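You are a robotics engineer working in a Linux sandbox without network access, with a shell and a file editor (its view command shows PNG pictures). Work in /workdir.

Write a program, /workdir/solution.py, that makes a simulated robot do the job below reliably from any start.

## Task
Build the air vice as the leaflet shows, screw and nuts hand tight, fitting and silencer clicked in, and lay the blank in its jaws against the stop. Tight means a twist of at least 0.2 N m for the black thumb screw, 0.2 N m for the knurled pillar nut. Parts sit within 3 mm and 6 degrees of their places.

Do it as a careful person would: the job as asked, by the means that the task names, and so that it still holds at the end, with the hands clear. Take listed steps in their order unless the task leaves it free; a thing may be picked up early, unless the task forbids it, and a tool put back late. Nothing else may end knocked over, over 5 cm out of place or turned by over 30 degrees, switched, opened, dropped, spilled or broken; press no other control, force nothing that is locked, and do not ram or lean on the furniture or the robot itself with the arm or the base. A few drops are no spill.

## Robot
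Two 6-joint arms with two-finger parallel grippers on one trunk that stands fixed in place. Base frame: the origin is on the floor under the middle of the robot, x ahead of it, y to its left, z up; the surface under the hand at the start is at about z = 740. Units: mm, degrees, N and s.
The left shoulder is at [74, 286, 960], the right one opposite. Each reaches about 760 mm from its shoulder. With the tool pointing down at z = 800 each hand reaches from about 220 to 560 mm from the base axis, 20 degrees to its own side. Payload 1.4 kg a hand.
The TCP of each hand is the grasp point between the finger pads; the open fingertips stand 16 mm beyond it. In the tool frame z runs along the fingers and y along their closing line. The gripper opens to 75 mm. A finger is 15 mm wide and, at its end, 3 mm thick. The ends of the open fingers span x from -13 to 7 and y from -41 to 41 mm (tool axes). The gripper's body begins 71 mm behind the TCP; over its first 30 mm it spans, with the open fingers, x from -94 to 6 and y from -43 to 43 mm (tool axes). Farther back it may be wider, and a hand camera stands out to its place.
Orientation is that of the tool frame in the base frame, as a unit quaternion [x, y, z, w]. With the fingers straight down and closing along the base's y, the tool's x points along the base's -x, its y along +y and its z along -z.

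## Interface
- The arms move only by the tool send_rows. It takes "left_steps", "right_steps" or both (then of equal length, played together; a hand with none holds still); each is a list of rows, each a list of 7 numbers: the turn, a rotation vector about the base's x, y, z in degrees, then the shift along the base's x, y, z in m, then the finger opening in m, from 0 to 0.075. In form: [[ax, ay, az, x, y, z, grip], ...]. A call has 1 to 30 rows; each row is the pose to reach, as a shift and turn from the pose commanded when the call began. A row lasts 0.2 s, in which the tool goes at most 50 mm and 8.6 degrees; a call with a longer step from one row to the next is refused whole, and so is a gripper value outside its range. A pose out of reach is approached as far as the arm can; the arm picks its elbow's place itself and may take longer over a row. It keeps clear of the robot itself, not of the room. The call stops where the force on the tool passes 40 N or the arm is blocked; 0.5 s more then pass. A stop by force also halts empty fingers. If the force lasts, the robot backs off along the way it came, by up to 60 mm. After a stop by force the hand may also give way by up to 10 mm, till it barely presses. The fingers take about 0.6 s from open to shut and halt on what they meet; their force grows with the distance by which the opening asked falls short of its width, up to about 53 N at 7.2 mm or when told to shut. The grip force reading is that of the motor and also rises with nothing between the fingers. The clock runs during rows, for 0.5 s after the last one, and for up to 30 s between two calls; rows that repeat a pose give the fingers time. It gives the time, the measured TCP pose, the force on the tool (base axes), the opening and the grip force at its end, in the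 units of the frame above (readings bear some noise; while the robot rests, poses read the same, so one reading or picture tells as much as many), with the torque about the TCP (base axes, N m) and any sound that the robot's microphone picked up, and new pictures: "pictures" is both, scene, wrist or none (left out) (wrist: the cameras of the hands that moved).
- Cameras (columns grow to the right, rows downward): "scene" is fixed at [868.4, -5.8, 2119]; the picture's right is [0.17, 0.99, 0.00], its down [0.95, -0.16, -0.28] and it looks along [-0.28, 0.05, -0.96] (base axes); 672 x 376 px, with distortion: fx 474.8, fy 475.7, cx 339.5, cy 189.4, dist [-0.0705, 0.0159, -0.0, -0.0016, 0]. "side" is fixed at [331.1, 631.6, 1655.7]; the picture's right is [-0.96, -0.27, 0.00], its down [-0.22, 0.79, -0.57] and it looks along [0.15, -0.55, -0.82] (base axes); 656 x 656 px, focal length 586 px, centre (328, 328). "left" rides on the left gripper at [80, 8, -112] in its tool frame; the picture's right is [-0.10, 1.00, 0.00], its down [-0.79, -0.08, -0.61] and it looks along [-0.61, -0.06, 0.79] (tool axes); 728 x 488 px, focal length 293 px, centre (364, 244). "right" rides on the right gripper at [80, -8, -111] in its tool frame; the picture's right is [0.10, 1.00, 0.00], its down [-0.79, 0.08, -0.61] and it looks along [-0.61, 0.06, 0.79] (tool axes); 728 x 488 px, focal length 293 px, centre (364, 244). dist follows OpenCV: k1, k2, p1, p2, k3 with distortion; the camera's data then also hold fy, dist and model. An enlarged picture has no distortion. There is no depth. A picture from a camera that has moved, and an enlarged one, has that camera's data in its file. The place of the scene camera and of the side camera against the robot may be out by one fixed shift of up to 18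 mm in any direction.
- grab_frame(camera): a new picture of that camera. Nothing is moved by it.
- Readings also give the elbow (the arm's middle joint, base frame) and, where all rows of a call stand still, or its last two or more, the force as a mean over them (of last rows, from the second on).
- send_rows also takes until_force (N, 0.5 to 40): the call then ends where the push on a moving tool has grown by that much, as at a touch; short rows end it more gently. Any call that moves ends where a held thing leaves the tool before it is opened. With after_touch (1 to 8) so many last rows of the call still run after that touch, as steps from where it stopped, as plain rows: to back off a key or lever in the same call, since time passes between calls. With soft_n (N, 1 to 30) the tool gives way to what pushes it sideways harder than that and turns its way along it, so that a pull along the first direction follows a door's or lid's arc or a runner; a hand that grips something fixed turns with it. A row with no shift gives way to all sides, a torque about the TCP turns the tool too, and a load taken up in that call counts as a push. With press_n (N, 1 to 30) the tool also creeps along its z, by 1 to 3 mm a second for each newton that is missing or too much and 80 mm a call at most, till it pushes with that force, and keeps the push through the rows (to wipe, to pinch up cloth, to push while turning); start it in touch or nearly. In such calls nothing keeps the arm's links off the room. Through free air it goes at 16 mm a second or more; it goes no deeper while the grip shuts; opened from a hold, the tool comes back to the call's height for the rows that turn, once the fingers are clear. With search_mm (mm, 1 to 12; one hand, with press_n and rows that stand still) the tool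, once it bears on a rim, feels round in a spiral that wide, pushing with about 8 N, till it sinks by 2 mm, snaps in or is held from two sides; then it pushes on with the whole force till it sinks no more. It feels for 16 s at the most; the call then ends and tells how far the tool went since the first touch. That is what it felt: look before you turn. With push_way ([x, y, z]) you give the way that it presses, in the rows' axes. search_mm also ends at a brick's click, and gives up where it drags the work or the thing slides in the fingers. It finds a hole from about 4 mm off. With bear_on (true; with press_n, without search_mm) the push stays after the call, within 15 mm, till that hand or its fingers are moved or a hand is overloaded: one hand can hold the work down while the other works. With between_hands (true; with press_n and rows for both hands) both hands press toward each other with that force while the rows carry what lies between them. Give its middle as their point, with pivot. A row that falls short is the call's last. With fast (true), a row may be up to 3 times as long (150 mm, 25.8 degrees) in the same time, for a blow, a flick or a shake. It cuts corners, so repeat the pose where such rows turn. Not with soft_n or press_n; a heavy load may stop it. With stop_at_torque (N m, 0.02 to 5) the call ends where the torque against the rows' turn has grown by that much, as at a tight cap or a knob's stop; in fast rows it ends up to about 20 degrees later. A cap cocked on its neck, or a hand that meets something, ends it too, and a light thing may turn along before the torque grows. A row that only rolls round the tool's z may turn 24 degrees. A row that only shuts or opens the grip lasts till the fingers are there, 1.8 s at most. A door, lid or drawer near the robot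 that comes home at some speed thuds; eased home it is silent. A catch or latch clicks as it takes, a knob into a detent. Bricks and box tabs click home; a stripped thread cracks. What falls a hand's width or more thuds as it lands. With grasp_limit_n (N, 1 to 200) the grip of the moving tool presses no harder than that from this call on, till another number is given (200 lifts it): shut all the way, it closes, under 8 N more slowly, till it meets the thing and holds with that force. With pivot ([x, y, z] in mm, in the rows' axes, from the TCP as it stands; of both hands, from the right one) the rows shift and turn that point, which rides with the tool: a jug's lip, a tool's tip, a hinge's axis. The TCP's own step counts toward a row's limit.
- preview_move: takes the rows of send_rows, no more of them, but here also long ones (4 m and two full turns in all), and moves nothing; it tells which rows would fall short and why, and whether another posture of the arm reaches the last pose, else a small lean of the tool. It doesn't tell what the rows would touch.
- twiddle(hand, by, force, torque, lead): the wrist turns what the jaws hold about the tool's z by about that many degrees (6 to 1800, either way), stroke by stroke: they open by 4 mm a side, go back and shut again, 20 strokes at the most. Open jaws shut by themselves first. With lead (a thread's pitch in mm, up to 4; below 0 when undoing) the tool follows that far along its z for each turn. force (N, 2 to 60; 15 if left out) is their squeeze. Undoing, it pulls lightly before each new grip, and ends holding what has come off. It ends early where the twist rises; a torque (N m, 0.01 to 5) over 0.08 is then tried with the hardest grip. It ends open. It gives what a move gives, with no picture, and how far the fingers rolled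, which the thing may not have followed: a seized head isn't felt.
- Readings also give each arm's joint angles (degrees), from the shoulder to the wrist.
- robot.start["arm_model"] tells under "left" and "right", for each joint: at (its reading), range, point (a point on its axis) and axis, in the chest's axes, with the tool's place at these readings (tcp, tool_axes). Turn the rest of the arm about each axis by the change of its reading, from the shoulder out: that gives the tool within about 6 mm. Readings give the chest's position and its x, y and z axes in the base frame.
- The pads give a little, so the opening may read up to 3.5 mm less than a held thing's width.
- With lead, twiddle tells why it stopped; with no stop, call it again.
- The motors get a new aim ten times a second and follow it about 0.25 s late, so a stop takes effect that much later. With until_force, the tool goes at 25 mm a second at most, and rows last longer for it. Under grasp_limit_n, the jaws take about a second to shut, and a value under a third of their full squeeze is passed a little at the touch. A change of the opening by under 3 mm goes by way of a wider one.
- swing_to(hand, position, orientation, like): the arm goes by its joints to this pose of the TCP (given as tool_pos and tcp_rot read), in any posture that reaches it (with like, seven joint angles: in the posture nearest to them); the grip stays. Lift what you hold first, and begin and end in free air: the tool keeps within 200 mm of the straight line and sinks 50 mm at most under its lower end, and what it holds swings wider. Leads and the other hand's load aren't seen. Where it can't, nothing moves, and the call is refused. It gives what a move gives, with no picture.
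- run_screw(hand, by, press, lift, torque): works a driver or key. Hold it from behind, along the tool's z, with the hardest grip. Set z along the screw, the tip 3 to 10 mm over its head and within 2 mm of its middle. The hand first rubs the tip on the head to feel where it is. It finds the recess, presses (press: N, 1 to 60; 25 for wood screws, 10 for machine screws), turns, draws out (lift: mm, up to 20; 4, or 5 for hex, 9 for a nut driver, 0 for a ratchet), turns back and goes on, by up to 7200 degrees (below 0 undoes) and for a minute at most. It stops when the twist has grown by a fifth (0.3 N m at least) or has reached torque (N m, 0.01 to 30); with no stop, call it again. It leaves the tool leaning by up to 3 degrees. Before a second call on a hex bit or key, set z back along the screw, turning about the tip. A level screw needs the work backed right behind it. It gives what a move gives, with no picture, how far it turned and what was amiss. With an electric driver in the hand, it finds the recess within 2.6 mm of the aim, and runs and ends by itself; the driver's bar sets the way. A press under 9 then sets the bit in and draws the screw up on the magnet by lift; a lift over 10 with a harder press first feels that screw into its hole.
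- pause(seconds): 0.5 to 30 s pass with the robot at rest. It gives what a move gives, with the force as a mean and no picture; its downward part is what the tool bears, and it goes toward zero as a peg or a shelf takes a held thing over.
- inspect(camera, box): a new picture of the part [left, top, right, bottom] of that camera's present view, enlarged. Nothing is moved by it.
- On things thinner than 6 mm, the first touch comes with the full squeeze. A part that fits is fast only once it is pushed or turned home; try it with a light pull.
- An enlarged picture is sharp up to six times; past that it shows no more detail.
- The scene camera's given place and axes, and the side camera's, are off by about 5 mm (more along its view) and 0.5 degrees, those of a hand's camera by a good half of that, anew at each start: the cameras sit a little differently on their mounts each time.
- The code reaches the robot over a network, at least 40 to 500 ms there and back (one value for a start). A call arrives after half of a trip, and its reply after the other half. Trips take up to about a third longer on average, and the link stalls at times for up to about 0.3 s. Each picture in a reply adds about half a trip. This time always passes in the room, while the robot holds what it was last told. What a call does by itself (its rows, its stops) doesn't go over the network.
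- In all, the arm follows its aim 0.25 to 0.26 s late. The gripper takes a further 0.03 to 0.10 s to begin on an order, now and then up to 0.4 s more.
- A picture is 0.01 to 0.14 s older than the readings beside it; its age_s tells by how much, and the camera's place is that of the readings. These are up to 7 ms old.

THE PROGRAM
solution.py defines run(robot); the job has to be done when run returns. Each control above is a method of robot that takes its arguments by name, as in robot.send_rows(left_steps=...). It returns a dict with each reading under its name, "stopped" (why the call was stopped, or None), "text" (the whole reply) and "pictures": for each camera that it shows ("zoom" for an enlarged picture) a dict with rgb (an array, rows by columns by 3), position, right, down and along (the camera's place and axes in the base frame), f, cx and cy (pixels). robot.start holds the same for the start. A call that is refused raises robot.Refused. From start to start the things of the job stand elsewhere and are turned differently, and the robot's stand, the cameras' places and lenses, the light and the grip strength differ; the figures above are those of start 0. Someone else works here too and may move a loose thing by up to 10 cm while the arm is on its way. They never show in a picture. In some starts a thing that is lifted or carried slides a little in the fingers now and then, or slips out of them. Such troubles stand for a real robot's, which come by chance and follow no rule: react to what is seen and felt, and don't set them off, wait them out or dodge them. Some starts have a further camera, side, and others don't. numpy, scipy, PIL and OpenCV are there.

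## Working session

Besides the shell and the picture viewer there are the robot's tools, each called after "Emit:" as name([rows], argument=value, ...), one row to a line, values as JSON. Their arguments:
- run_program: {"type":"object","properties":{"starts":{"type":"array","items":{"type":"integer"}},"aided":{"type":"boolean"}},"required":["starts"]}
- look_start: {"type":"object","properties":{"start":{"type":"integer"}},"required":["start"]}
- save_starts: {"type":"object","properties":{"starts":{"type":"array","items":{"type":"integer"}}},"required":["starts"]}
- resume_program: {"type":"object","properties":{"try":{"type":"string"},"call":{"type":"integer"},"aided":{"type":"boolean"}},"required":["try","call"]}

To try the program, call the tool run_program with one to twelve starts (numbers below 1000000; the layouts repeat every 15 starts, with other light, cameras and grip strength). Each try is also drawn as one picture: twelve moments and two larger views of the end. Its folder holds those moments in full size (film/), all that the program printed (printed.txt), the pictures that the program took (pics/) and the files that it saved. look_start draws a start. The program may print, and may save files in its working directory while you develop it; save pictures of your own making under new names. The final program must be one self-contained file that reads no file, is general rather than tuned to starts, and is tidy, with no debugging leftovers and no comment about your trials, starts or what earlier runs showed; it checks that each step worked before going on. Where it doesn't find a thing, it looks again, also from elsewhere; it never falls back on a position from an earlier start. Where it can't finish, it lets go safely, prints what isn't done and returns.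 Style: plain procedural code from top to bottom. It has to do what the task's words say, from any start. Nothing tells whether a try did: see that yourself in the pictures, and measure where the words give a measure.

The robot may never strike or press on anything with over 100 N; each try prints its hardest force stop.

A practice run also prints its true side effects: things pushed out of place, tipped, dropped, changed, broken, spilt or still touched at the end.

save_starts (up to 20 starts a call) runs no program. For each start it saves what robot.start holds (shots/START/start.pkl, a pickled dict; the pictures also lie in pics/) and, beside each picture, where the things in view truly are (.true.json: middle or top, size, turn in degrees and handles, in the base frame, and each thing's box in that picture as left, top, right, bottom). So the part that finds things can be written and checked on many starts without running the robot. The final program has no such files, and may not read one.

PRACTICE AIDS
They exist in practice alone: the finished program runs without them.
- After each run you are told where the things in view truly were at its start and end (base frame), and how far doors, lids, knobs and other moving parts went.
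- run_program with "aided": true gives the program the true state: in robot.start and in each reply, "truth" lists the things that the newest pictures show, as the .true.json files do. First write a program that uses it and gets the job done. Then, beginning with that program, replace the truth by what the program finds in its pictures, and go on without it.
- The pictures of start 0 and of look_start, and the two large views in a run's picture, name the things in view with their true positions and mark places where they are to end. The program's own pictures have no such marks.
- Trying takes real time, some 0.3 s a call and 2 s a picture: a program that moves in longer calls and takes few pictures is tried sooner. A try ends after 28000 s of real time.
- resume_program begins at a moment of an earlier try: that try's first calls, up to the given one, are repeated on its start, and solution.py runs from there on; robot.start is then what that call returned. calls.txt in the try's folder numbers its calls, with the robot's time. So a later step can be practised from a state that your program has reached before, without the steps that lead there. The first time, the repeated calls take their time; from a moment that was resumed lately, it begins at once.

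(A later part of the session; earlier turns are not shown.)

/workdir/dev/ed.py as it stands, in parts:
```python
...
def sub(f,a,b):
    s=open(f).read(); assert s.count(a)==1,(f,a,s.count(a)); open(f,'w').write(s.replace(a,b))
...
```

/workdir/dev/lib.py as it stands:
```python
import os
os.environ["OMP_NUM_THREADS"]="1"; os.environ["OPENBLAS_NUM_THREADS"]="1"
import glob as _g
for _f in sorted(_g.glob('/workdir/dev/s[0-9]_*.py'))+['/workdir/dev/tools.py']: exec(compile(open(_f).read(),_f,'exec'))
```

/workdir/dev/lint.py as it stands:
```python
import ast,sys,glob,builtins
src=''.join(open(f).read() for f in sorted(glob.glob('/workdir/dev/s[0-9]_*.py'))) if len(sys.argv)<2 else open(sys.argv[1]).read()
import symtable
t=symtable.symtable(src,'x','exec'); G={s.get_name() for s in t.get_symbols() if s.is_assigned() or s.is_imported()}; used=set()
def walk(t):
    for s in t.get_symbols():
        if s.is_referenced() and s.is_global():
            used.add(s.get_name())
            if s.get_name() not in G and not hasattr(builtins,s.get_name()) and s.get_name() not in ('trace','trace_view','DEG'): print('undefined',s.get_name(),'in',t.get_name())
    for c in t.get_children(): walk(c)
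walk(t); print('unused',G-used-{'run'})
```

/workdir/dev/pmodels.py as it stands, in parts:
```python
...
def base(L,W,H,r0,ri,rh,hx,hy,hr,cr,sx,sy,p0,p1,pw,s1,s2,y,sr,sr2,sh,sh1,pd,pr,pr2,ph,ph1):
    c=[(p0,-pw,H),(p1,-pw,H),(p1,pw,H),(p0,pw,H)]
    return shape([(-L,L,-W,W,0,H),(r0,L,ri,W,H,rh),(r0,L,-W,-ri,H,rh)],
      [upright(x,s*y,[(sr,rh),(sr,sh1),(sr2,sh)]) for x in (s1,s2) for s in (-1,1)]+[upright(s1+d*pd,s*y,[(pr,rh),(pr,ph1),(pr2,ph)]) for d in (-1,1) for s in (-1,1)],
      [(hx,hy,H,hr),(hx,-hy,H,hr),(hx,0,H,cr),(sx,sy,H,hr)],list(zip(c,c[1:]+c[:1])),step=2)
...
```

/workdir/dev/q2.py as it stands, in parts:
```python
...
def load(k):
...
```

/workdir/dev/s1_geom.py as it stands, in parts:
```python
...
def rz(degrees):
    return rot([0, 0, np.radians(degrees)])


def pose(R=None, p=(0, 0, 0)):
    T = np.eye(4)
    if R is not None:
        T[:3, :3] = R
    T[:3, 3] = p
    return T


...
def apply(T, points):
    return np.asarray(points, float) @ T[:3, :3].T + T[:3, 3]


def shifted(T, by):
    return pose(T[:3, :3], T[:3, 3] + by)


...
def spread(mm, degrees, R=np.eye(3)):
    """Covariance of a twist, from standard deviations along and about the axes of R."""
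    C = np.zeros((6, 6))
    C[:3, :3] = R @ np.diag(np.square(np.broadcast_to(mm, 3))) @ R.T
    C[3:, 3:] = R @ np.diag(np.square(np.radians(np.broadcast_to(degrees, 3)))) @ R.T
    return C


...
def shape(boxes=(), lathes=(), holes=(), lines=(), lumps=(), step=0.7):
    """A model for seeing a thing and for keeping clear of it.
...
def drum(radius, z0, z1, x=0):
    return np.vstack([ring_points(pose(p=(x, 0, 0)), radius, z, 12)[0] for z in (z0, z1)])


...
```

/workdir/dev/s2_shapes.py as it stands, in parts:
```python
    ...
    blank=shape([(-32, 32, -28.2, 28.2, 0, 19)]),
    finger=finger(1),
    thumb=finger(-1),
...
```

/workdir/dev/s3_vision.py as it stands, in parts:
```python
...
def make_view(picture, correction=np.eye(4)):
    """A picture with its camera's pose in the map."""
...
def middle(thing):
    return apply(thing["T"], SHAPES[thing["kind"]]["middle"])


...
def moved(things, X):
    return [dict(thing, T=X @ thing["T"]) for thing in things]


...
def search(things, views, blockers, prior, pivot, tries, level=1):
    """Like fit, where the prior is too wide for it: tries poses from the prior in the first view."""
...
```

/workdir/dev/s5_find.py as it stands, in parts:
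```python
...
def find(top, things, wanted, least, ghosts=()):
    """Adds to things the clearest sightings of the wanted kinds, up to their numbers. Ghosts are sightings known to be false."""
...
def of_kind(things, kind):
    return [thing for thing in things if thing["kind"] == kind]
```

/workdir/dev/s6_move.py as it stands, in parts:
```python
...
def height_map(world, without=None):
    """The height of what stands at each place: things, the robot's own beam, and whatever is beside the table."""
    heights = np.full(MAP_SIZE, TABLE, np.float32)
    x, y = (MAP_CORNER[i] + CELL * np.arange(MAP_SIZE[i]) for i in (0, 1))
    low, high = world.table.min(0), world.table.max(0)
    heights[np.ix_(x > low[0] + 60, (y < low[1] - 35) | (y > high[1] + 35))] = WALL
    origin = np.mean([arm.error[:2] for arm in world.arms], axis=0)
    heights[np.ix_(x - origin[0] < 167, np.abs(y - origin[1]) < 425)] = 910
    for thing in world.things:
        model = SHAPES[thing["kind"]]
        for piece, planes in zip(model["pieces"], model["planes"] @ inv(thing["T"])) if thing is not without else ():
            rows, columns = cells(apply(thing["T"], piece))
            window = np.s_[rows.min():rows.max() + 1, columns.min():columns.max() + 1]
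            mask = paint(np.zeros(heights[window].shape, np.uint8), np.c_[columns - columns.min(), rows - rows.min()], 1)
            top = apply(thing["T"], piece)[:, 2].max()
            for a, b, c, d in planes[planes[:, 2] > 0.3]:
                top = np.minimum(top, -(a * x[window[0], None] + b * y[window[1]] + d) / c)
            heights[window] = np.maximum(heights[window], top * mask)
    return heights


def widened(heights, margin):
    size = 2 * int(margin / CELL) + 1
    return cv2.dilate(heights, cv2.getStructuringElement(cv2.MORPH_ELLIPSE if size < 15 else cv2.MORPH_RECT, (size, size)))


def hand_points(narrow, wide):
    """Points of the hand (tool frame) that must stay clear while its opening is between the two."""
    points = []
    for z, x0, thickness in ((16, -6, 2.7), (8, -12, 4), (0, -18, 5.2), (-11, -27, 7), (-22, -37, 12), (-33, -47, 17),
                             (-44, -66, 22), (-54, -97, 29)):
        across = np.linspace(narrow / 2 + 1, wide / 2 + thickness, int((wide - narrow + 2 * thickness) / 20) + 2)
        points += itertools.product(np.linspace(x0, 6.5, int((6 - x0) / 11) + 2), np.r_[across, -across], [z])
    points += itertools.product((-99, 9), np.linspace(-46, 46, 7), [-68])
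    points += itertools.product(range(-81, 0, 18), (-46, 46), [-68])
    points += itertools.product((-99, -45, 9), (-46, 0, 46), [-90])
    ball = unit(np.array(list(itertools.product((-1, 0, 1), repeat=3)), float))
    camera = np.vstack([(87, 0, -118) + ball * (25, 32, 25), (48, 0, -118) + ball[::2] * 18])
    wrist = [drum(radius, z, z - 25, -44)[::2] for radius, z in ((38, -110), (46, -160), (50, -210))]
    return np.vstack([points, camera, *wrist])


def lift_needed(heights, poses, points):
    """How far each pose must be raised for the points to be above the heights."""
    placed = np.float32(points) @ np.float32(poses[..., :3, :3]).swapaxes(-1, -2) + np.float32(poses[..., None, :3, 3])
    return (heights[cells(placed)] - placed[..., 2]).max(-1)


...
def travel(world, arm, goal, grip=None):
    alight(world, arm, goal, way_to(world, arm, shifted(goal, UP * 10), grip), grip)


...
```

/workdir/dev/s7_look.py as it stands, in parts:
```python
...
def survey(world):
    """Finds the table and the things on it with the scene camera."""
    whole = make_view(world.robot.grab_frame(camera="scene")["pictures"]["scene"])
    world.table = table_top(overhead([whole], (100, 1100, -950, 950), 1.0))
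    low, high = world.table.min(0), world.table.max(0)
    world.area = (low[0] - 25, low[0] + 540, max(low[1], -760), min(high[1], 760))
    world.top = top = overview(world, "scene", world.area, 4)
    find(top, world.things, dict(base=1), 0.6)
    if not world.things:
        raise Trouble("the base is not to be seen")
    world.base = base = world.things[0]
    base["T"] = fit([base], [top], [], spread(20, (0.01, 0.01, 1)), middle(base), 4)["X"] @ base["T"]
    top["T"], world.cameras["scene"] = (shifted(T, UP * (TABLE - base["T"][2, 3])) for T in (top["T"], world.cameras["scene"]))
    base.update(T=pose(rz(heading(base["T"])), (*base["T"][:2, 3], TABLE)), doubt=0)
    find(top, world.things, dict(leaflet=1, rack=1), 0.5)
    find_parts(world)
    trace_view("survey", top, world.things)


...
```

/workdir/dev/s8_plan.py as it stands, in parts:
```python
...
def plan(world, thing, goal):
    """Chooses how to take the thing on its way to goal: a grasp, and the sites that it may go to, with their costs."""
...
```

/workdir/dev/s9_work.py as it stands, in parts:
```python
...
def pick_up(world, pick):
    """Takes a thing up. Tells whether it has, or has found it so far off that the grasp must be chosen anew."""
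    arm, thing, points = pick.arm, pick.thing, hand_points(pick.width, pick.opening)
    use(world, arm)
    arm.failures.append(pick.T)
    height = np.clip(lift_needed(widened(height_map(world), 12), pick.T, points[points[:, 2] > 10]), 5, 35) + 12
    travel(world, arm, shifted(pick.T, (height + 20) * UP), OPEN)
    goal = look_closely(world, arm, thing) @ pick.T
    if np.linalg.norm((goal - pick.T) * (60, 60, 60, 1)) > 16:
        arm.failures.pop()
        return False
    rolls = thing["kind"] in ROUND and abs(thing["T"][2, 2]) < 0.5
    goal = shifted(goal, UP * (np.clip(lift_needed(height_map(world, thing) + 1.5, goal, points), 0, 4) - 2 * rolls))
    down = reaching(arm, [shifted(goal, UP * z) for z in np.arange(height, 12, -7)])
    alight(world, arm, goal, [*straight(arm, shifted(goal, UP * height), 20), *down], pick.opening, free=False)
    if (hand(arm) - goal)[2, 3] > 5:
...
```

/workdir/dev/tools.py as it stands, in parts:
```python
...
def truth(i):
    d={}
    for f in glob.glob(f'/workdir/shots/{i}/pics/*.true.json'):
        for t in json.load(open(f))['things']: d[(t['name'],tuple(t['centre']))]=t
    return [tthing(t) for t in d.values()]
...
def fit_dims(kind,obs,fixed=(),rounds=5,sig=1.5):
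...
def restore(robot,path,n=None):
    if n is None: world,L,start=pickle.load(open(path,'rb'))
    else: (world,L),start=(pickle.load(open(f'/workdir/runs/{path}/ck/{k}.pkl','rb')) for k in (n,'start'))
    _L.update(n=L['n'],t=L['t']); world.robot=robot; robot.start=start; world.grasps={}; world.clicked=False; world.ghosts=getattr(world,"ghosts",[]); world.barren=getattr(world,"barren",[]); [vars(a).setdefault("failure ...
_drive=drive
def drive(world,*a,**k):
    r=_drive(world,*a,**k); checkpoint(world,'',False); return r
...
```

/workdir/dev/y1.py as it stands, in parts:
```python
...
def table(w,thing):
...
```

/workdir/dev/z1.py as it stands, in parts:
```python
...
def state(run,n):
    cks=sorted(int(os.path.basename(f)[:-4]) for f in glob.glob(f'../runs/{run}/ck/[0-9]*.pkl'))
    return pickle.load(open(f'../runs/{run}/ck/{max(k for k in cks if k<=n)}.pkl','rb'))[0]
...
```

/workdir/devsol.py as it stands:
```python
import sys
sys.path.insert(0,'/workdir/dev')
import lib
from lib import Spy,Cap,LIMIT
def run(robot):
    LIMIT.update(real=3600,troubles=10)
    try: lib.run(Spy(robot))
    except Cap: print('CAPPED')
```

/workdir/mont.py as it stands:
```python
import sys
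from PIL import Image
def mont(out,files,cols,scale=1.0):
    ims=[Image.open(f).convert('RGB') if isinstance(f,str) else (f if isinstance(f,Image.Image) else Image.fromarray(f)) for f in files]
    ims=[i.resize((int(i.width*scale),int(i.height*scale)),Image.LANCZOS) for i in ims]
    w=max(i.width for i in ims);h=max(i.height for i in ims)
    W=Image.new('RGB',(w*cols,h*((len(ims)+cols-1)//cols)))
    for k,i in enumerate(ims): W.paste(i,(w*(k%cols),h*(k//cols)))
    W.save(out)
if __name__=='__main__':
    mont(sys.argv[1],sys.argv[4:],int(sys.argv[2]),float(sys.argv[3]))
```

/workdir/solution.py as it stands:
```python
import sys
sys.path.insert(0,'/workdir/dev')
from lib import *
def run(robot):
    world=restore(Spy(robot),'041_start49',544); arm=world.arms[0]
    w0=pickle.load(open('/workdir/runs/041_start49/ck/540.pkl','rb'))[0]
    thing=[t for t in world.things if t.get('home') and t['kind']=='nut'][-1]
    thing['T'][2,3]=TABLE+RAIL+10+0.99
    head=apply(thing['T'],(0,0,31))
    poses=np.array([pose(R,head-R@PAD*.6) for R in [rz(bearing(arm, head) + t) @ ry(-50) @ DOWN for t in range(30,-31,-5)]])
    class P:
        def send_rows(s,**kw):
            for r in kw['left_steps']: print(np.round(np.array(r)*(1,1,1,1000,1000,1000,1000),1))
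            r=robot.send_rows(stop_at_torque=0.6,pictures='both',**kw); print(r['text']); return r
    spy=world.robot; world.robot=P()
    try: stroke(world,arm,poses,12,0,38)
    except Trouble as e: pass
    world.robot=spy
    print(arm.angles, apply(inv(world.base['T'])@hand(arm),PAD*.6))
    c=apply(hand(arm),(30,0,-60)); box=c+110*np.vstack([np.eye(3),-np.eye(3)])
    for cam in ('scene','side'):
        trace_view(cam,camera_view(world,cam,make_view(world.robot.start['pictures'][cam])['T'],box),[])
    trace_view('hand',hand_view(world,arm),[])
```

View /workdir/v/m.png

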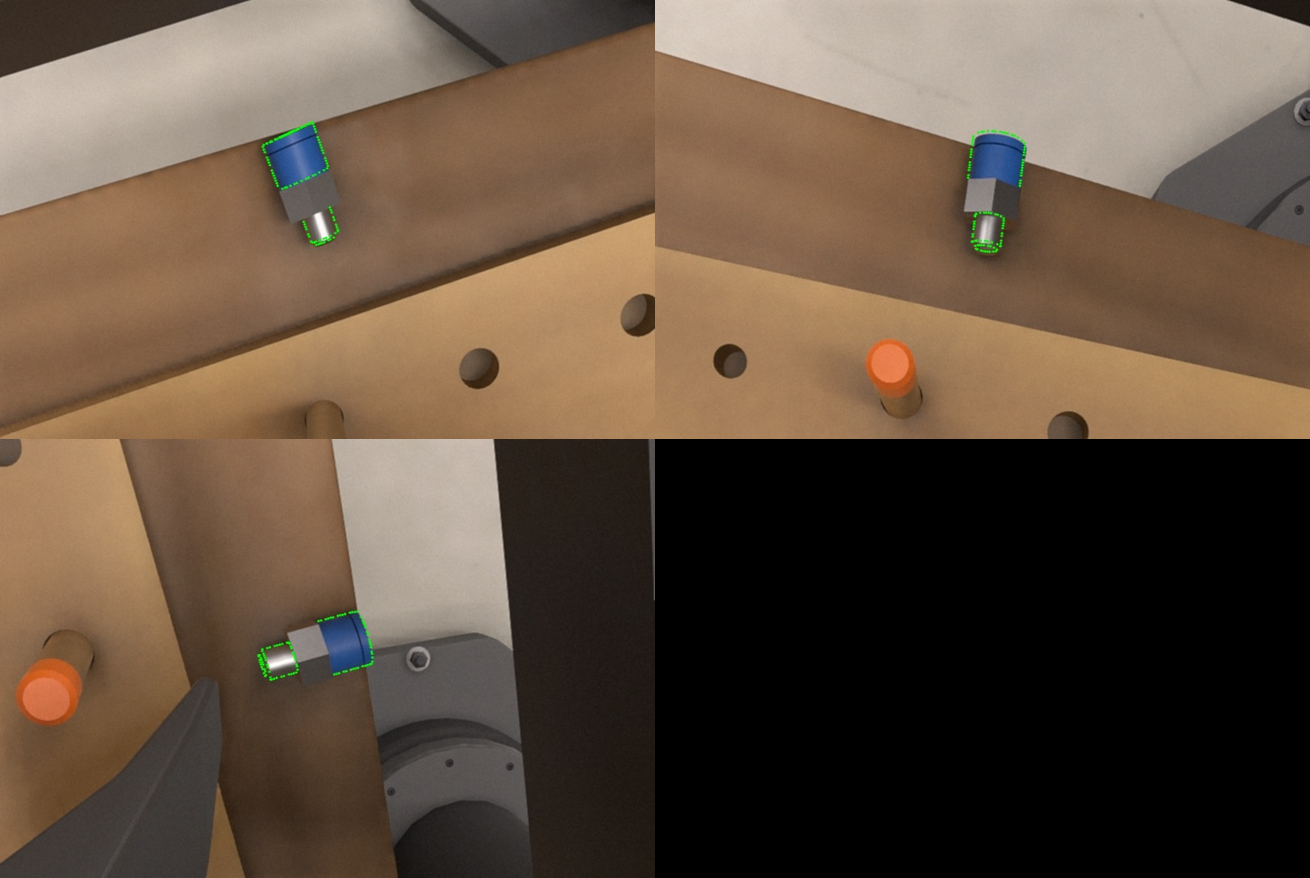

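```bash
cd /workdir/dev; python3 - <<'E'
from z1 import *
for run,k in (('041_start41',11),('031_start11',11),('032_start17',2),('041_start49',4),('041_start45',0),('041_start38',8),('040_start36',6),('040_start39',9)):
    w=state(run,120); t=[t for t in truth(k) if t['kind']=='pin'][0]; p=of_kind(w.things,'pin')[0]
    print(run,(middle(p)-middle(t))[:2],[a.error[:2] for a in w.arms],np.mean([a.error[:2] for a in w.arms],0))
E
cat ../runs/034_start11/printed.txt | head -20; ls ../runs/034_start11/pics | tail -6
```

```text
041_start41 [9.52 3.62] [array([20.83,  5.12]), array([13.09, -0.13])] [16.96  2.49]
031_start11 [6.32 0.77] [array([18.46,  3.04]), array([ 8.93, -0.21])] [13.69  1.41]
032_start17 [-9.3   7.79] [array([-0.1 ,  6.14]), array([-8.37,  7.94])] [-4.23  7.04]
041_start49 [-3.18  0.84] [array([2.04, 4.92]), array([-26.85,   3.23])] [-12.4    4.07]
041_start45 [18.25  6.44] [array([0.93, 6.57]), array([30.42,  7.55])] [15.68  7.06]
041_start38 [ 5.09 -9.52] [array([16.59, -8.16]), array([ -0.27, -11.13])] [ 8.16 -9.64]
040_start36 [-12.64   1.4 ] [array([-5.27,  4.96]), array([12.11,  0.74])] [3.42 2.85]
040_start39 [-7.38 -0.97] [array([-17.06,   0.8 ]), array([-12.31,  -4.02])] [-14.68  -1.61]
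000_right.json
000_right.png
000_scene.json
000_scene.png
000_side.json
000_side.pngcat: ../runs/034_start11/printed.txt: No such file or directory
```

```bash
cd /workdir; ls runs/041_start41/pics | head -24 | tr '\n' ' '; python3 mont.py v/m.png 2 1 runs/041_start41/pics/00[34]_scene.png runs/041_start41/pics/005_zoom.png runs/041_start49/pics/003_scene.png
```

```text
000_left.json 000_left.png 000_right.json 000_right.png 000_scene.json 000_scene.png 000_side.json 000_side.png 003_scene.json 003_scene.png 004_scene.json 004_scene.png 005_zoom.json 005_zoom.png 006_zoom.json 006_zoom.png 007_zoom.json 007_zoom.png 008_zoom.json 008_zoom.png 009_zoom.json 009_zoom.png 010_zoom.json 010_zoom.png 
```

View /workdir/v/m.png

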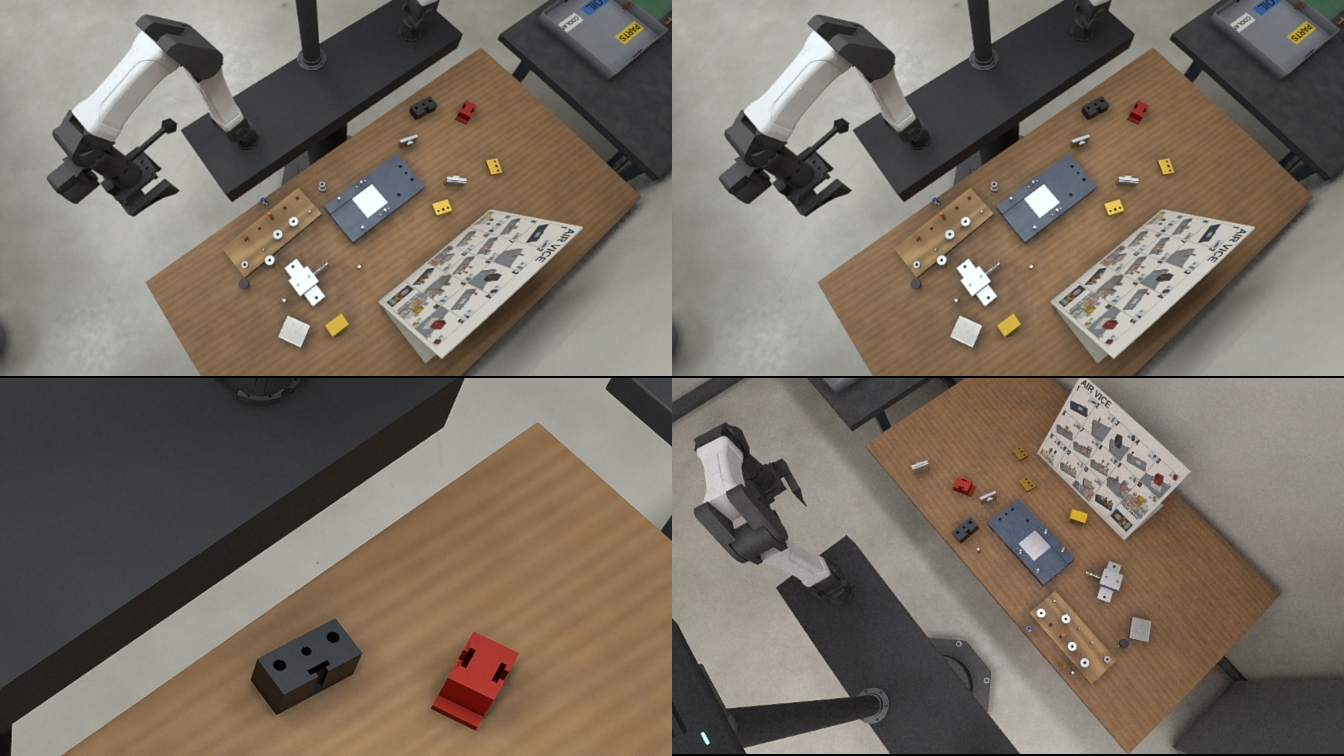

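```bash
cd /workdir/dev; sed -n '/^def shape/,/^def middle/p' s1_geom.py | head -50; cat > y3.py <<'E'
from z1 import *
import lib
RUNS=(('041_start41',11),('031_start11',11),('032_start17',2),('041_start49',4),('041_start45',0),('041_start38',8),('040_start36',6),('040_start39',9),('032_start22',7),('032_start29',14))
def get(run,k):
    w=state(run,30); tr=truth(k); A=[];B=[]
    for t in w.things:
        c=[x for x in tr if x['kind']==t['kind'] and np.linalg.norm(middle(x)-middle(t))<35]
        if len(c)==1: A.append(middle(c[0])); B.append(middle(t))
    A,B=np.array(A),np.array(B); a,b=A-A.mean(0),B-B.mean(0)
    R=rz(np.degrees(np.arctan2(np.cross(a,b)[:,2].sum(),(a*b)[:,:2].sum()))); T=pose(R,(B.mean(0)-R@A.mean(0))*(1,1,0))
    f=sorted(glob.glob(f'../runs/{run}/pics/*_scene.png'))[1]; j=json.load(open(f[:-4]+'.json')); j['rgb']=np.array(Image.open(f).convert('RGB'))
    return dict(make_view(j),T=w.cameras['scene']),T
if __name__=='__main__':
    lib.PM={'beam':(lambda x0,x1,y,z0,z1:shape([(x0,x1,-y,y,z0,z1)],step=6),dict(x0=-60,x1=168,y=420,z0=835,z1=893))}
    obs=[]
    for run,k in RUNS:
        v,T=get(run,k); obs.append(dict(views=[v],T=T.copy(),mean=T.copy(),prior=spread((8,8,8),(2,2,1))))
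    fit_dims('beam',obs,rounds=2,sig=30)
    SHAPES['beam']=lib.PM['beam'][0](**lib.PM['beam'][1])
    for o in obs:
        th=dict(kind='beam',T=o['T']); o['T']=search([th],o['views'],[],spread((8,8,1),.2),np.array([100,0,860.]),4,0)['X']@o['T']
    for i in range(3): fit_dims('beam',obs,rounds=3,sig=30)
    for o,(run,k) in zip(obs,RUNS):
        th=dict(kind='beam',T=np.eye(4)); r=search([th],o['views'],[],spread((14,14,1),(.3,.3,.6)),np.array([100,0,860.]),12,0)
        p=np.array([168,-350,860.]); print(run,'%.2f'%r['support'],r['count'],apply(r['X'],p)-p,apply(r['X'],p)-apply(o['mean'],p),o['views'][0]['T'][:3,3].round())
E
python3 y3.py
```

```text
def shape(boxes=(), lathes=(), holes=(), lines=(), lumps=(), step=0.7):
    """A model for seeing a thing and for keeping clear of it.

    boxes: (x0, x1, y0, y1, z0, z1); lathes: (frame, [(radius, z), ...]); holes: rims as
    (x, y, z, radius); lines: pairs of points; lumps: convex point sets that show no edges.
    """
    boxes = np.array(boxes, float).reshape(-1, 3, 2)
    edges = box_creases(boxes, step) + [line_points(a, b, step) for a, b in lines]
    pieces = [np.array(list(itertools.product(*box))) for box in boxes]
    pieces += [np.array(lump, float) for lump in lumps]
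    cones = []
    for F, profile in lathes:
        edges += [ring_points(F, r, z, int(r * 9 + 4.37)) for r, z in profile]
        for (r0, z0), (r1, z1) in zip(profile, profile[1:]):
            if z1 > z0:
                pieces.append(np.vstack([ring_points(F, r0, z0, 12)[0], ring_points(F, r1, z1, 12)[0]]))
            if z1 > z0 + 2:
                cones.append((F, r0, z0, r1, z1))
    edges += [ring_points(pose(p=(x, y, 0)), r, z, int(r * 9 + 4.37)) for x, y, z, r in holes]
    edges.append((np.zeros((0, 3)), np.zeros((0, 3))))
    corners = np.vstack(pieces)
    middle = (corners.min(0) + corners.max(0)) / 2
    return dict(points=np.vstack([e[0] for e in edges]), directions=np.vstack([e[1] for e in edges]),
                gaps=np.concatenate([np.full(len(e[0]), step if np.ptp(e[1], axis=0).max() < 0.1 else 0.7)
                                     for e in edges if len(e[0])] + [[]]),
                cones=cones, holes=holes, pieces=pieces, planes=np.array([hull_planes(p) for p in pieces]),
                centres=np.array([p.mean(0) for p in pieces]),
                radii=np.array([np.linalg.norm(p - p.mean(0), axis=1).max() for p in pieces]),
                corners=corners, middle=middle, radius=np.linalg.norm(corners - middle, axis=1).max())


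def upright(x, y, profile):
    return pose(p=(x, y, 0)), profile


def drum(radius, z0, z1, x=0):
    return np.vstack([ring_points(pose(p=(x, 0, 0)), radius, z, 12)[0] for z in (z0, z1)])


def block(x0, x1, y0, y1, z0, z1):
    return list(itertools.product((x0, x1), (y0, y1), (z0, z1)))


def t_slot(face, way, half):
    """The boxes around a jaw's T slot, which goes in from x = face."""
    x0, x1, x2 = face, face + way * 4.07, face + way * 9.1
    boxes = [(*sorted((x0, x2)), -half, half, 0, 8.2)]
    for side in (-1, 1):
        boxes.append((*sorted((x0, x1)), *sorted((side * 4.96, side * half)), 8.2, 32))
        boxes.append((*sorted((x1, x2)), *sorted((side * 9.9, side * half)), 8.2, 32))
beam x0=-81.66(2.6) x1=158.83(1.9) y=433.88(2.1) z0=815.86(5.0) z1=858.33(4.6) | rms,found [0.79 0.45]
beam x0=-96.85(2.2) x1=149.43(1.6) y=441.36(1.6) z0=779.67(3.6) z1=842.68(3.5) | rms,found [0.31 0.83]
beam x0=-96.64(2.1) x1=149.60(1.6) y=441.33(1.6) z0=779.46(3.6) z1=842.68(3.5) | rms,found [0.28 0.83]
beam x0=-95.68(2.1) x1=150.28(1.6) y=440.83(1.6) z0=780.53(3.6) z1=843.71(3.5) | rms,found [0.28 0.82]
041_start41 0.92 245 [16.42 11.34  0.8 ] [6.37 7.72 0.8 ] [ 603. -387. 1773.]
031_start11 0.90 283 [13.95  3.07 -0.3 ] [ 6.64  1.45 -0.3 ] [ 515.  -21. 1833.]
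032_start17 0.92 301 [-2.23 12.63 -0.  ] [ 6.59  4.27 -0.  ] [ 562. -192. 1848.]
041_start49 0.54 211 [10.87  2.78 -2.28] [15.34  0.12 -2.28] [ 268. -175. 1880.]
041_start45 0.86 256 [31.61  4.02 -3.59] [12.46 -1.78 -3.59] [ 189.   53. 1886.]
041_start38 0.94 129 [15.75 -8.64 -2.06] [12.1  -0.79 -2.06] [ 166.   14. 1833.]
040_start36 0.91 251 [-10.77   6.26   0.74] [2.37 4.01 0.74] [ 759. -195. 1755.]
040_start39 0.97 202 [-2.3  -3.19 -1.34] [ 4.28 -1.99 -1.34] [ 603.   79. 1864.]
032_start22 0.92 238 [-5.07  4.26 -0.26] [10.42  0.16 -0.26] [ 305.   32. 1808.]
032_start29 0.59 220 [ 2.87  1.21 -1.69] [14.28 -0.39 -1.69] [ 233.   54. 1897.]
```

```bash
cd /workdir/dev; python3 - <<'E'
s=open('y3.py').read()
s=s.replace("prior=spread((8,8,8),(2,2,1))","prior=spread((6,6,14),(.1,.1,1))").replace("dict(x0=-60,x1=168,y=420,z0=835,z1=893)","dict(x0=-87,x1=159,y=440,z0=780,z1=843)").replace("fit_dims('beam',obs,rounds=2,sig=30)","").replace("(14,14,1),(.3,.3,.6)","(14,14,2.5),(.5,.5,.6)")
open('y3.py','w').write(s)
E
python3 y3.py
```

```text
beam x0=-79.31(0.8) x1=162.91(0.5) y=433.12(0.6) z0=797.80(1.7) z1=859.49(1.6) | rms,found [0.27 0.81]
beam x0=-79.31(0.8) x1=162.89(0.5) y=433.10(0.6) z0=797.80(1.7) z1=859.57(1.6) | rms,found [0.26 0.8 ]
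beam x0=-79.31(0.8) x1=162.88(0.5) y=433.11(0.6) z0=797.78(1.7) z1=859.56(1.6) | rms,found [0.26 0.8 ]
041_start41 0.92 244 [10.58  4.17 -0.78] [ 0.53  0.55 -0.78] [ 603. -387. 1773.]
031_start11 0.91 282 [7.17 2.84 0.32] [-0.14  1.22  0.32] [ 515.  -21. 1833.]
032_start17 0.92 298 [-8.12  8.69  0.4 ] [0.7  0.33 0.4 ] [ 562. -192. 1848.]
041_start49 0.63 211 [0.8  0.61 1.  ] [ 5.28 -2.06  1.  ] [ 268. -175. 1880.]
041_start45 0.87 255 [19.18  4.5  -3.35] [ 0.03 -1.3  -3.35] [ 189.   53. 1886.]
041_start38 0.97 125 [ 3.13 -7.98 -1.27] [-0.52 -0.13 -1.27] [ 166.   14. 1833.]
040_start36 0.92 252 [-12.36   2.89   1.14] [0.77 0.64 1.14] [ 759. -195. 1755.]
040_start39 0.97 198 [-6.91 -1.23  0.64] [-0.33 -0.03  0.64] [ 603.   79. 1864.]
032_start22 0.88 234 [-15.51   3.99  -0.99] [-0.02 -0.11 -0.99] [ 305.   32. 1808.]
032_start29 0.73 220 [-8.45  2.32  1.75] [2.97 0.73 1.75] [ 233.   54. 1897.]
```

```bash
cd /workdir/dev; python3 - <<'E'
from ed import *
sub('s2_shapes.py','''    finger=finger(1),''','''    beam=shape([(-79, 163, -433, 433, 798, 860)], lumps=[drum(42, 860, 960, 60) + (0, y, 0) for y in (-300, 300)], step=6),
    finger=finger(1),''')
sub('s6_move.py','''    origin = np.mean([arm.error[:2] for arm in world.arms], axis=0)
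    heights[np.ix_(x - origin[0] < 167, np.abs(y - origin[1]) < 425)] = 910
''','')
sub('s6_move.py','''"""The height of what stands at each place: things, the robot's own beam, and whatever is beside the table."""''','''"""The height of what stands at each place. Whatever is beside the table counts as a wall."""''')
sub('s6_move.py','ball * (25, 32, 25)','ball * (22, 28, 22)')
sub('s7_look.py','''    find(top, world.things, dict(leaflet=1, rack=1), 0.5)
''','''    beam = [dict(kind="beam", T=np.eye(4))]
    result = search(beam, [dict(whole, T=top["T"])], [], spread((14, 14, 2.5), 0.5), middle(beam[0]), 12, 0)
    world.things += moved(beam, result["X"]) if result["support"] > 0.45 else beam
    find(top, world.things, dict(leaflet=1, rack=1), 0.5)
''')
sub('s7_look.py','"""Finds the table and the things on it with the scene camera."""','"""Finds the table, the things on it and the beam that bears the arms, with the scene camera."""')
sub('s9_work.py','''    travel(world, arm, shifted(pick.T, (height + 20) * UP), OPEN)
''','''    hover = shifted(pick.T, (height + 20) * UP)
    travel(world, arm, hover, OPEN if lift_needed(heights, hover, hand_points(OPEN, OPEN)) < -5 else pick.opening)
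''')
sub('s9_work.py','''    height = np.clip(lift_needed(widened(height_map(world), 12), pick.T''','''    heights = widened(height_map(world), 12)
    height = np.clip(lift_needed(heights, pick.T''')
sub('tools.py','''[vars(a).setdefault("failures",[]) for a in world.arms]; return world''','''[vars(a).setdefault("failures",[]) for a in world.arms]
    if not of_kind(world.things,'beam'): world.things.append(dict(kind='beam',T=pose(p=(10.5,4,0))))
    return world''')
E
grep -n '^def overhead' -A22 s5_find.py | grep -n '"T"\|T=' ; python3 - <<'E'
from z1 import *
import lib
lib.trace=lambda *a:print(*a)
for n in (637,657,674,697):
    w=state('041_start41',n); w.things.append(dict(kind='beam',T=pose(p=(10.5,4,0)))); 
    for a in w.arms: a.local=np.eye(4); a.failures=[]
    th=of_kind(w.things,'fitting')
    if not th: continue
    th=th[0]; place=STEPS[16][1]; goal=SimpleNamespace(**dict(vars(place),T=w.base['T']@place.T))
    p=plan(w,th,goal); print(middle(th),p.total, p.T[:3,:3].round(2).tolist() if p.total<NEVER else '',p.opening)
E
```

```text
6:10-    eye = views[0]["T"][:3, 3]
8:12-    top = dict(T=pose(rz(90) @ DOWN, eye), f=scale * (eye[2] - TABLE), size=size.astype(int), cache={},
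12:16-        to, of = (np.array([[v["f"], 0, v["c"][0]], [0, v["f"], v["c"][1]], [0, 0, 1]]) @ v["T"][:3, :3].T
plan fitting right rough pick 5.664684577230885 direct 2000.0 1.4361183553468493e-07 via 11.874447752873461 tilt 8.92832475251464 J3 149.72193069180264
[ 207.26 -357.49  747.97] 17.539132330104344 [[-0.99, -0.09, -0.05], [-0.1, 0.98, 0.15], [0.04, 0.15, -0.99]] 41.0
plan fitting right rough pick 5.358781220600626 direct 2000.0 1.5833463562486827e-07 via 11.874442198454105 tilt 3.1976620325482656 J3 151.7005133625031
[ 207.26 -357.44  747.84] 17.23322341905473 [[-0.99, 0.16, -0.05], [0.15, 0.99, 0.02], [0.05, 0.02, -1.0]] 41.0
plan fitting right rough pick 5.3561104233722405 direct 2000.0 1.7314705269555475e-07 via 11.874437028594357 tilt 6.072139389394522 J3 150.40484968870442
[ 207.13 -357.4   747.88] 17.230547451966597 [[-0.99, 0.13, -0.05], [0.13, 0.99, 0.09], [0.06, 0.09, -0.99]] 41.0
plan fitting right rough pick 5.906104123170767 direct 2000.0 1.9011007390545842e-07 via 11.874430694186184 tilt 2.9273691298169524 J3 152.27565517868857
[ 207.74 -357.45  747.76] 17.78053481735695 [[-0.99, 0.16, -0.03], [0.16, 0.99, 0.04], [0.04, 0.04, -1.0]] 41.0
```

```bash
cd /workdir/dev; sed -i 's/dict(whole, T=top\["T"\])/dict(whole, T=world.cameras["scene"])/' s7_look.py; python3 lint.py; cd ..; sed -i 's/real=3600/real=4200/' devsol.py; cp devsol.py solution.py
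```

```text
unused {'PLATE'}
```

Emit:
run_program(starts=[26,19,16,25])

```text
start 26: the program ran to its end; ended at 1976 s after 849 calls; force stops 0; side effects: none; picture: runs/046_start26/film.png
truly, at the start (base frame, mm): short dowel pin middle [512.0, -262.0, 755.0], turned 59.0 degrees; short dowel pin middle [460.0, -470.0, 755.0], turned -87.0 degrees; fixed jaw middle [251.0, 208.0, 756.0], turned -8.0 degrees; sliding jaw middle [343.0, 312.0, 756.0], turned -158.0 degrees; keeper strip middle [530.0, 247.0, 745.0], turned -27.0 degrees; stepped soft jaw middle [490.0, 115.0, 760.0], turned -44.0 degrees; keeper strip middle [526.0, 34.0, 745.0], turned -110.0 degrees; stepped soft jaw middle [313.0, 89.0, 760.0], turned 163.0 degrees; air cylinder middle [453.0, -377.0, 761.0], turned -89.0 degrees; rod guard middle [592.0, -399.0, 758.0], turned 178.0 degrees; orange tipped stop pin middle [257.0, -369.0, 777.0], turned -87.0 degrees; trial blank middle [537.0, -495.0, 750.0], turned -151.0 degrees; black thumb screw middle [369.0, -526.0, 773.0], turned -14.0 degrees; knurled pillar nut middle [267.0, -201.0, 758.0], turned 90.0 degrees; knurled pillar nut middle [310.0, -330.0, 774.0], turned -87.0 degrees; knurled pillar nut middle [314.0, -384.0, 774.0], turned -87.0 degrees
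truly, at the end (base frame, mm): short dowel pin middle [359.0, 16.0, 763.0], turned -30.0 degrees; short dowel pin middle [411.0, 16.0, 763.0], turned -19.0 degrees; fixed jaw middle [385.0, 11.0, 778.0], turned -90.0 degrees; sliding jaw middle [385.0, -103.0, 778.0], turned 90.0 degrees; keeper strip middle [340.0, -113.0, 773.0], turned 90.0 degrees; stepped soft jaw middle [384.0, -81.0, 782.0], turned 90.0 degrees; keeper strip middle [430.0, -113.0, 773.0], turned -90.0 degrees; stepped soft jaw middle [385.0, -10.0, 782.0], turned -90.0 degrees; air cylinder middle [385.0, -168.0, 783.0], turned -90.0 degrees; rod guard middle [385.0, -143.0, 780.0], turned -90.0 degrees; orange tipped stop pin middle [422.0, -45.0, 781.0], turned 54.0 degrees; trial blank middle [384.0, -45.0, 807.0], turned -180.0 degrees; black thumb screw middle [385.0, 16.0, 785.0], turned -62.0 degrees; knurled pillar nut middle [333.0, -192.0, 797.0], turned 67.0 degrees; knurled pillar nut middle [437.0, -113.0, 797.0], turned 18.0 degrees; knurled pillar nut middle [437.0, -192.0, 797.0], turned 156.0 degrees
While fitting the thumb screw: stopped in row 11 (right hand): the held thing left the tool; the commanded pose is now the measured one.
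While fitting the thumb screw: the screw is not to be seen at its place.
While fitting the pillar nut: the fingers have landed on something beside the nut.
While fitting the fitting: the fitting is not where it was.
The vice is built and the blank is in its jaws.

start 19: the program ran to its end; ended at 4468 s after 1710 calls; force stops 1, the hardest at 40 N; side effects: vice blank is still touched; picture: runs/046_start19/film.png
truly, at the start (base frame, mm): short dowel pin middle [442.0, 180.0, 755.0], turned -12.0 degrees; short dowel pin middle [412.0, -280.0, 755.0], turned 172.0 degrees; fixed jaw middle [452.0, 259.0, 756.0], turned -88.0 degrees; sliding jaw middle [544.0, 388.0, 756.0], turned 28.0 degrees; keeper strip middle [715.0, 261.0, 745.0], turned -96.0 degrees; stepped soft jaw middle [578.0, 296.0, 760.0], turned 76.0 degrees; keeper strip middle [775.0, 366.0, 745.0], turned -97.0 degrees; stepped soft jaw middle [480.0, 537.0, 760.0], turned -108.0 degrees; air cylinder middle [673.0, -136.0, 761.0], turned -62.0 degrees; rod guard middle [753.0, 59.0, 758.0], turned -149.0 degrees; orange tipped stop pin middle [457.0, -183.0, 777.0], turned -90.0 degrees; trial blank middle [651.0, -322.0, 750.0], turned -144.0 degrees; black thumb screw middle [572.0, -314.0, 773.0], turned -153.0 degrees; knurled pillar nut middle [453.0, -96.0, 774.0], turned -46.0 degrees; knurled pillar nut middle [496.0, -155.0, 774.0], turned -90.0 degrees; knurled pillar nut middle [457.0, -224.0, 774.0], turned -147.0 degrees
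truly, at the end (base frame, mm): short dowel pin middle [596.0, 222.0, 763.0], turned -100.0 degrees; short dowel pin middle [544.0, 220.0, 763.0], turned -67.0 degrees; fixed jaw middle [570.0, 216.0, 778.0], turned -88.0 degrees; sliding jaw middle [573.0, 102.0, 778.0], turned 92.0 degrees; keeper strip middle [619.0, 93.0, 773.0], turned -88.0 degrees; stepped soft jaw middle [570.0, 132.0, 782.0], turned 82.0 degrees; keeper strip middle [528.0, 91.0, 773.0], turned 90.0 degrees; stepped soft jaw middle [571.0, 195.0, 782.0], turned -88.0 degrees; air cylinder middle [575.0, 37.0, 783.0], turned -88.0 degrees; rod guard middle [573.0, 65.0, 780.0], turned -87.0 degrees; orange tipped stop pin middle [609.0, 161.0, 781.0], turned -9.0 degrees; trial blank middle [573.0, 161.0, 812.0], turned -178.0 degrees; black thumb screw middle [570.0, 221.0, 785.0], turned -84.0 degrees; knurled pillar nut middle [626.0, 94.0, 797.0], turned -83.0 degrees; knurled pillar nut middle [628.0, 15.0, 797.0], turned -108.0 degrees; knurled pillar nut middle [524.0, 11.0, 797.0], turned 124.0 degrees
While fitting the sliding jaw: stopped in row 11 (left hand): the held thing left the tool; the commanded pose is now the measured one.
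While fitting the rod guard: stopped in row 4 (left hand): the force on the tool passed its limit at 40 N (the readings are from after the stop); the commanded pose is now the measured one.
While fitting the rod guard: no way is found to take the guard to its place.
While fitting the silencer: the silencer does not go into its place.
While fitting the blank: stopped in row 10 (right hand): the held thing left the tool; the commanded pose is now the measured one.
While fitting the blank: the blank does not go into its place.
While fitting the blank: the blank does not go into its place.
While fitting the blank: the blank does not go into its place.
While fitting the blank: the blank does not go into its place.
While fitting the blank: the blank does not go into its place.
While fitting the blank: the blank does not go into its place.
CAPPED

start 16: the program ran to its end; ended at 2895 s after 1051 calls; force stops 0; side effects: none; picture: runs/046_start16/film.png
truly, at the start (base frame, mm): short dowel pin middle [428.0, -46.0, 755.0], turned -53.0 degrees; short dowel pin middle [607.0, -162.0, 755.0], turned 40.0 degrees; fixed jaw middle [460.0, 253.0, 756.0], turned -166.0 degrees; sliding jaw middle [495.0, 371.0, 756.0], turned -93.0 degrees; keeper strip middle [464.0, 56.0, 745.0], turned -110.0 degrees; stepped soft jaw middle [728.0, 303.0, 760.0], turned 24.0 degrees; keeper strip middle [615.0, 229.0, 745.0], turned 164.0 degrees; stepped soft jaw middle [615.0, 413.0, 760.0], turned 36.0 degrees; air cylinder middle [722.0, -206.0, 761.0], turned 112.0 degrees; rod guard middle [528.0, -499.0, 758.0], turned 127.0 degrees; orange tipped stop pin middle [462.0, -246.0, 777.0], turned -88.0 degrees; trial blank middle [680.0, -385.0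, 750.0], turned 62.0 degrees; black thumb screw middle [585.0, -330.0, 773.0], turned -5.0 degrees; knurled pillar nut middle [490.0, -63.0, 758.0], turned -64.0 degrees; knurled pillar nut middle [481.0, -163.0, 774.0], turned -47.0 degrees; knurled pillar nut middle [554.0, -189.0, 758.0], turned -50.0 degrees
truly, at the end (base frame, mm): short dowel pin middle [611.0, 166.0, 763.0], turned -79.0 degrees; short dowel pin middle [559.0, 166.0, 763.0], turned 101.0 degrees; fixed jaw middle [585.0, 161.0, 778.0], turned -90.0 degrees; sliding jaw middle [585.0, 47.0, 778.0], turned -90.0 degrees; keeper strip middle [630.0, 37.0, 773.0], turned -90.0 degrees; stepped soft jaw middle [585.0, 69.0, 782.0], turned 90.0 degrees; keeper strip middle [540.0, 37.0, 773.0], turned 90.0 degrees; stepped soft jaw middle [584.0, 140.0, 782.0], turned -90.0 degrees; air cylinder middle [585.0, -18.0, 783.0], turned -90.0 degrees; rod guard middle [583.0, 7.0, 780.0], turned -92.0 degrees; orange tipped stop pin middle [622.0, 105.0, 781.0], turned -98.0 degrees; trial blank middle [585.0, 105.0, 807.0], turned -180.0 degrees; black thumb screw middle [585.0, 166.0, 785.0], turned 57.0 degrees; knurled pillar nut middle [637.0, 37.0, 797.0], turned -124.0 degrees; knurled pillar nut middle [533.0, 37.0, 797.0], turned -149.0 degrees; knurled pillar nut middle [637.0, -42.0, 797.0], turned -12.0 degrees
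The vice is built and the blank is in its jaws.

start 25: the program ran to its end; ended at 2341 s after 900 calls; force stops 0; side effects: none; picture: runs/046_start25/film.png
truly, at the start (base frame, mm): short dowel pin middle [476.0, 305.0, 755.0], turned -50.0 degrees; short dowel pin middle [440.0, 74.0, 755.0], turned 77.0 degrees; fixed jaw middle [468.0, 396.0, 756.0], turned 178.0 degrees; sliding jaw middle [623.0, 538.0, 756.0], turned -13.0 degrees; keeper strip middle [452.0, 172.0, 745.0], turned -161.0 degrees; stepped soft jaw middle [665.0, 417.0, 760.0], turned -32.0 degrees; keeper strip middle [714.0, 277.0, 745.0], turned 63.0 degrees; stepped soft jaw middle [468.0, 537.0, 760.0], turned 169.0 degrees; air cylinder middle [718.0, -120.0, 761.0], turned 179.0 degrees; rod guard middle [619.0, -3.0, 758.0], turned -140.0 degrees; orange tipped stop pin middle [457.0, -83.0, 777.0], turned -90.0 degrees; trial blank middle [610.0, -105.0, 750.0], turned -75.0 degrees; black thumb screw middle [564.0, -320.0, 773.0], turned 170.0 degrees; knurled pillar nut middle [487.0, 75.0, 758.0], turned -172.0 degrees; knurled pillar nut middle [534.0, -50.0, 774.0], turned -134.0 degrees; knurled pillar nut middle [513.0, -101.0, 774.0], turned -90.0 degrees
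truly, at the end (base frame, mm): short dowel pin middle [611.0, 316.0, 763.0], turned 12.0 degrees; short dowel pin middle [559.0, 316.0, 763.0], turned 103.0 degrees; fixed jaw middle [585.0, 311.0, 778.0], turned -88.0 degrees; sliding jaw middle [585.0, 196.0, 778.0], turned -90.0 degrees; keeper strip middle [630.0, 187.0, 773.0], turned -90.0 degrees; stepped soft jaw middle [585.0, 218.0, 782.0], turned 90.0 degrees; keeper strip middle [540.0, 187.0, 773.0], turned 90.0 degrees; stepped soft jaw middle [586.0, 290.0, 782.0], turned -88.0 degrees; air cylinder middle [584.0, 131.0, 783.0], turned -90.0 degrees; rod guard middle [585.0, 156.0, 780.0], turned -90.0 degrees; orange tipped stop pin middle [622.0, 255.0, 781.0], turned -20.0 degrees; trial blank middle [585.0, 254.0, 807.0], turned 180.0 degrees; black thumb screw middle [585.0, 316.0, 785.0], turned 149.0 degrees; knurled pillar nut middle [637.0, 187.0, 797.0], turned 97.0 degrees; knurled pillar nut middle [637.0, 108.0, 797.0], turned -124.0 degrees; knurled pillar nut middle [533.0, 108.0, 797.0], turned -48.0 degrees
The vice is built and the blank is in its jaws.
```

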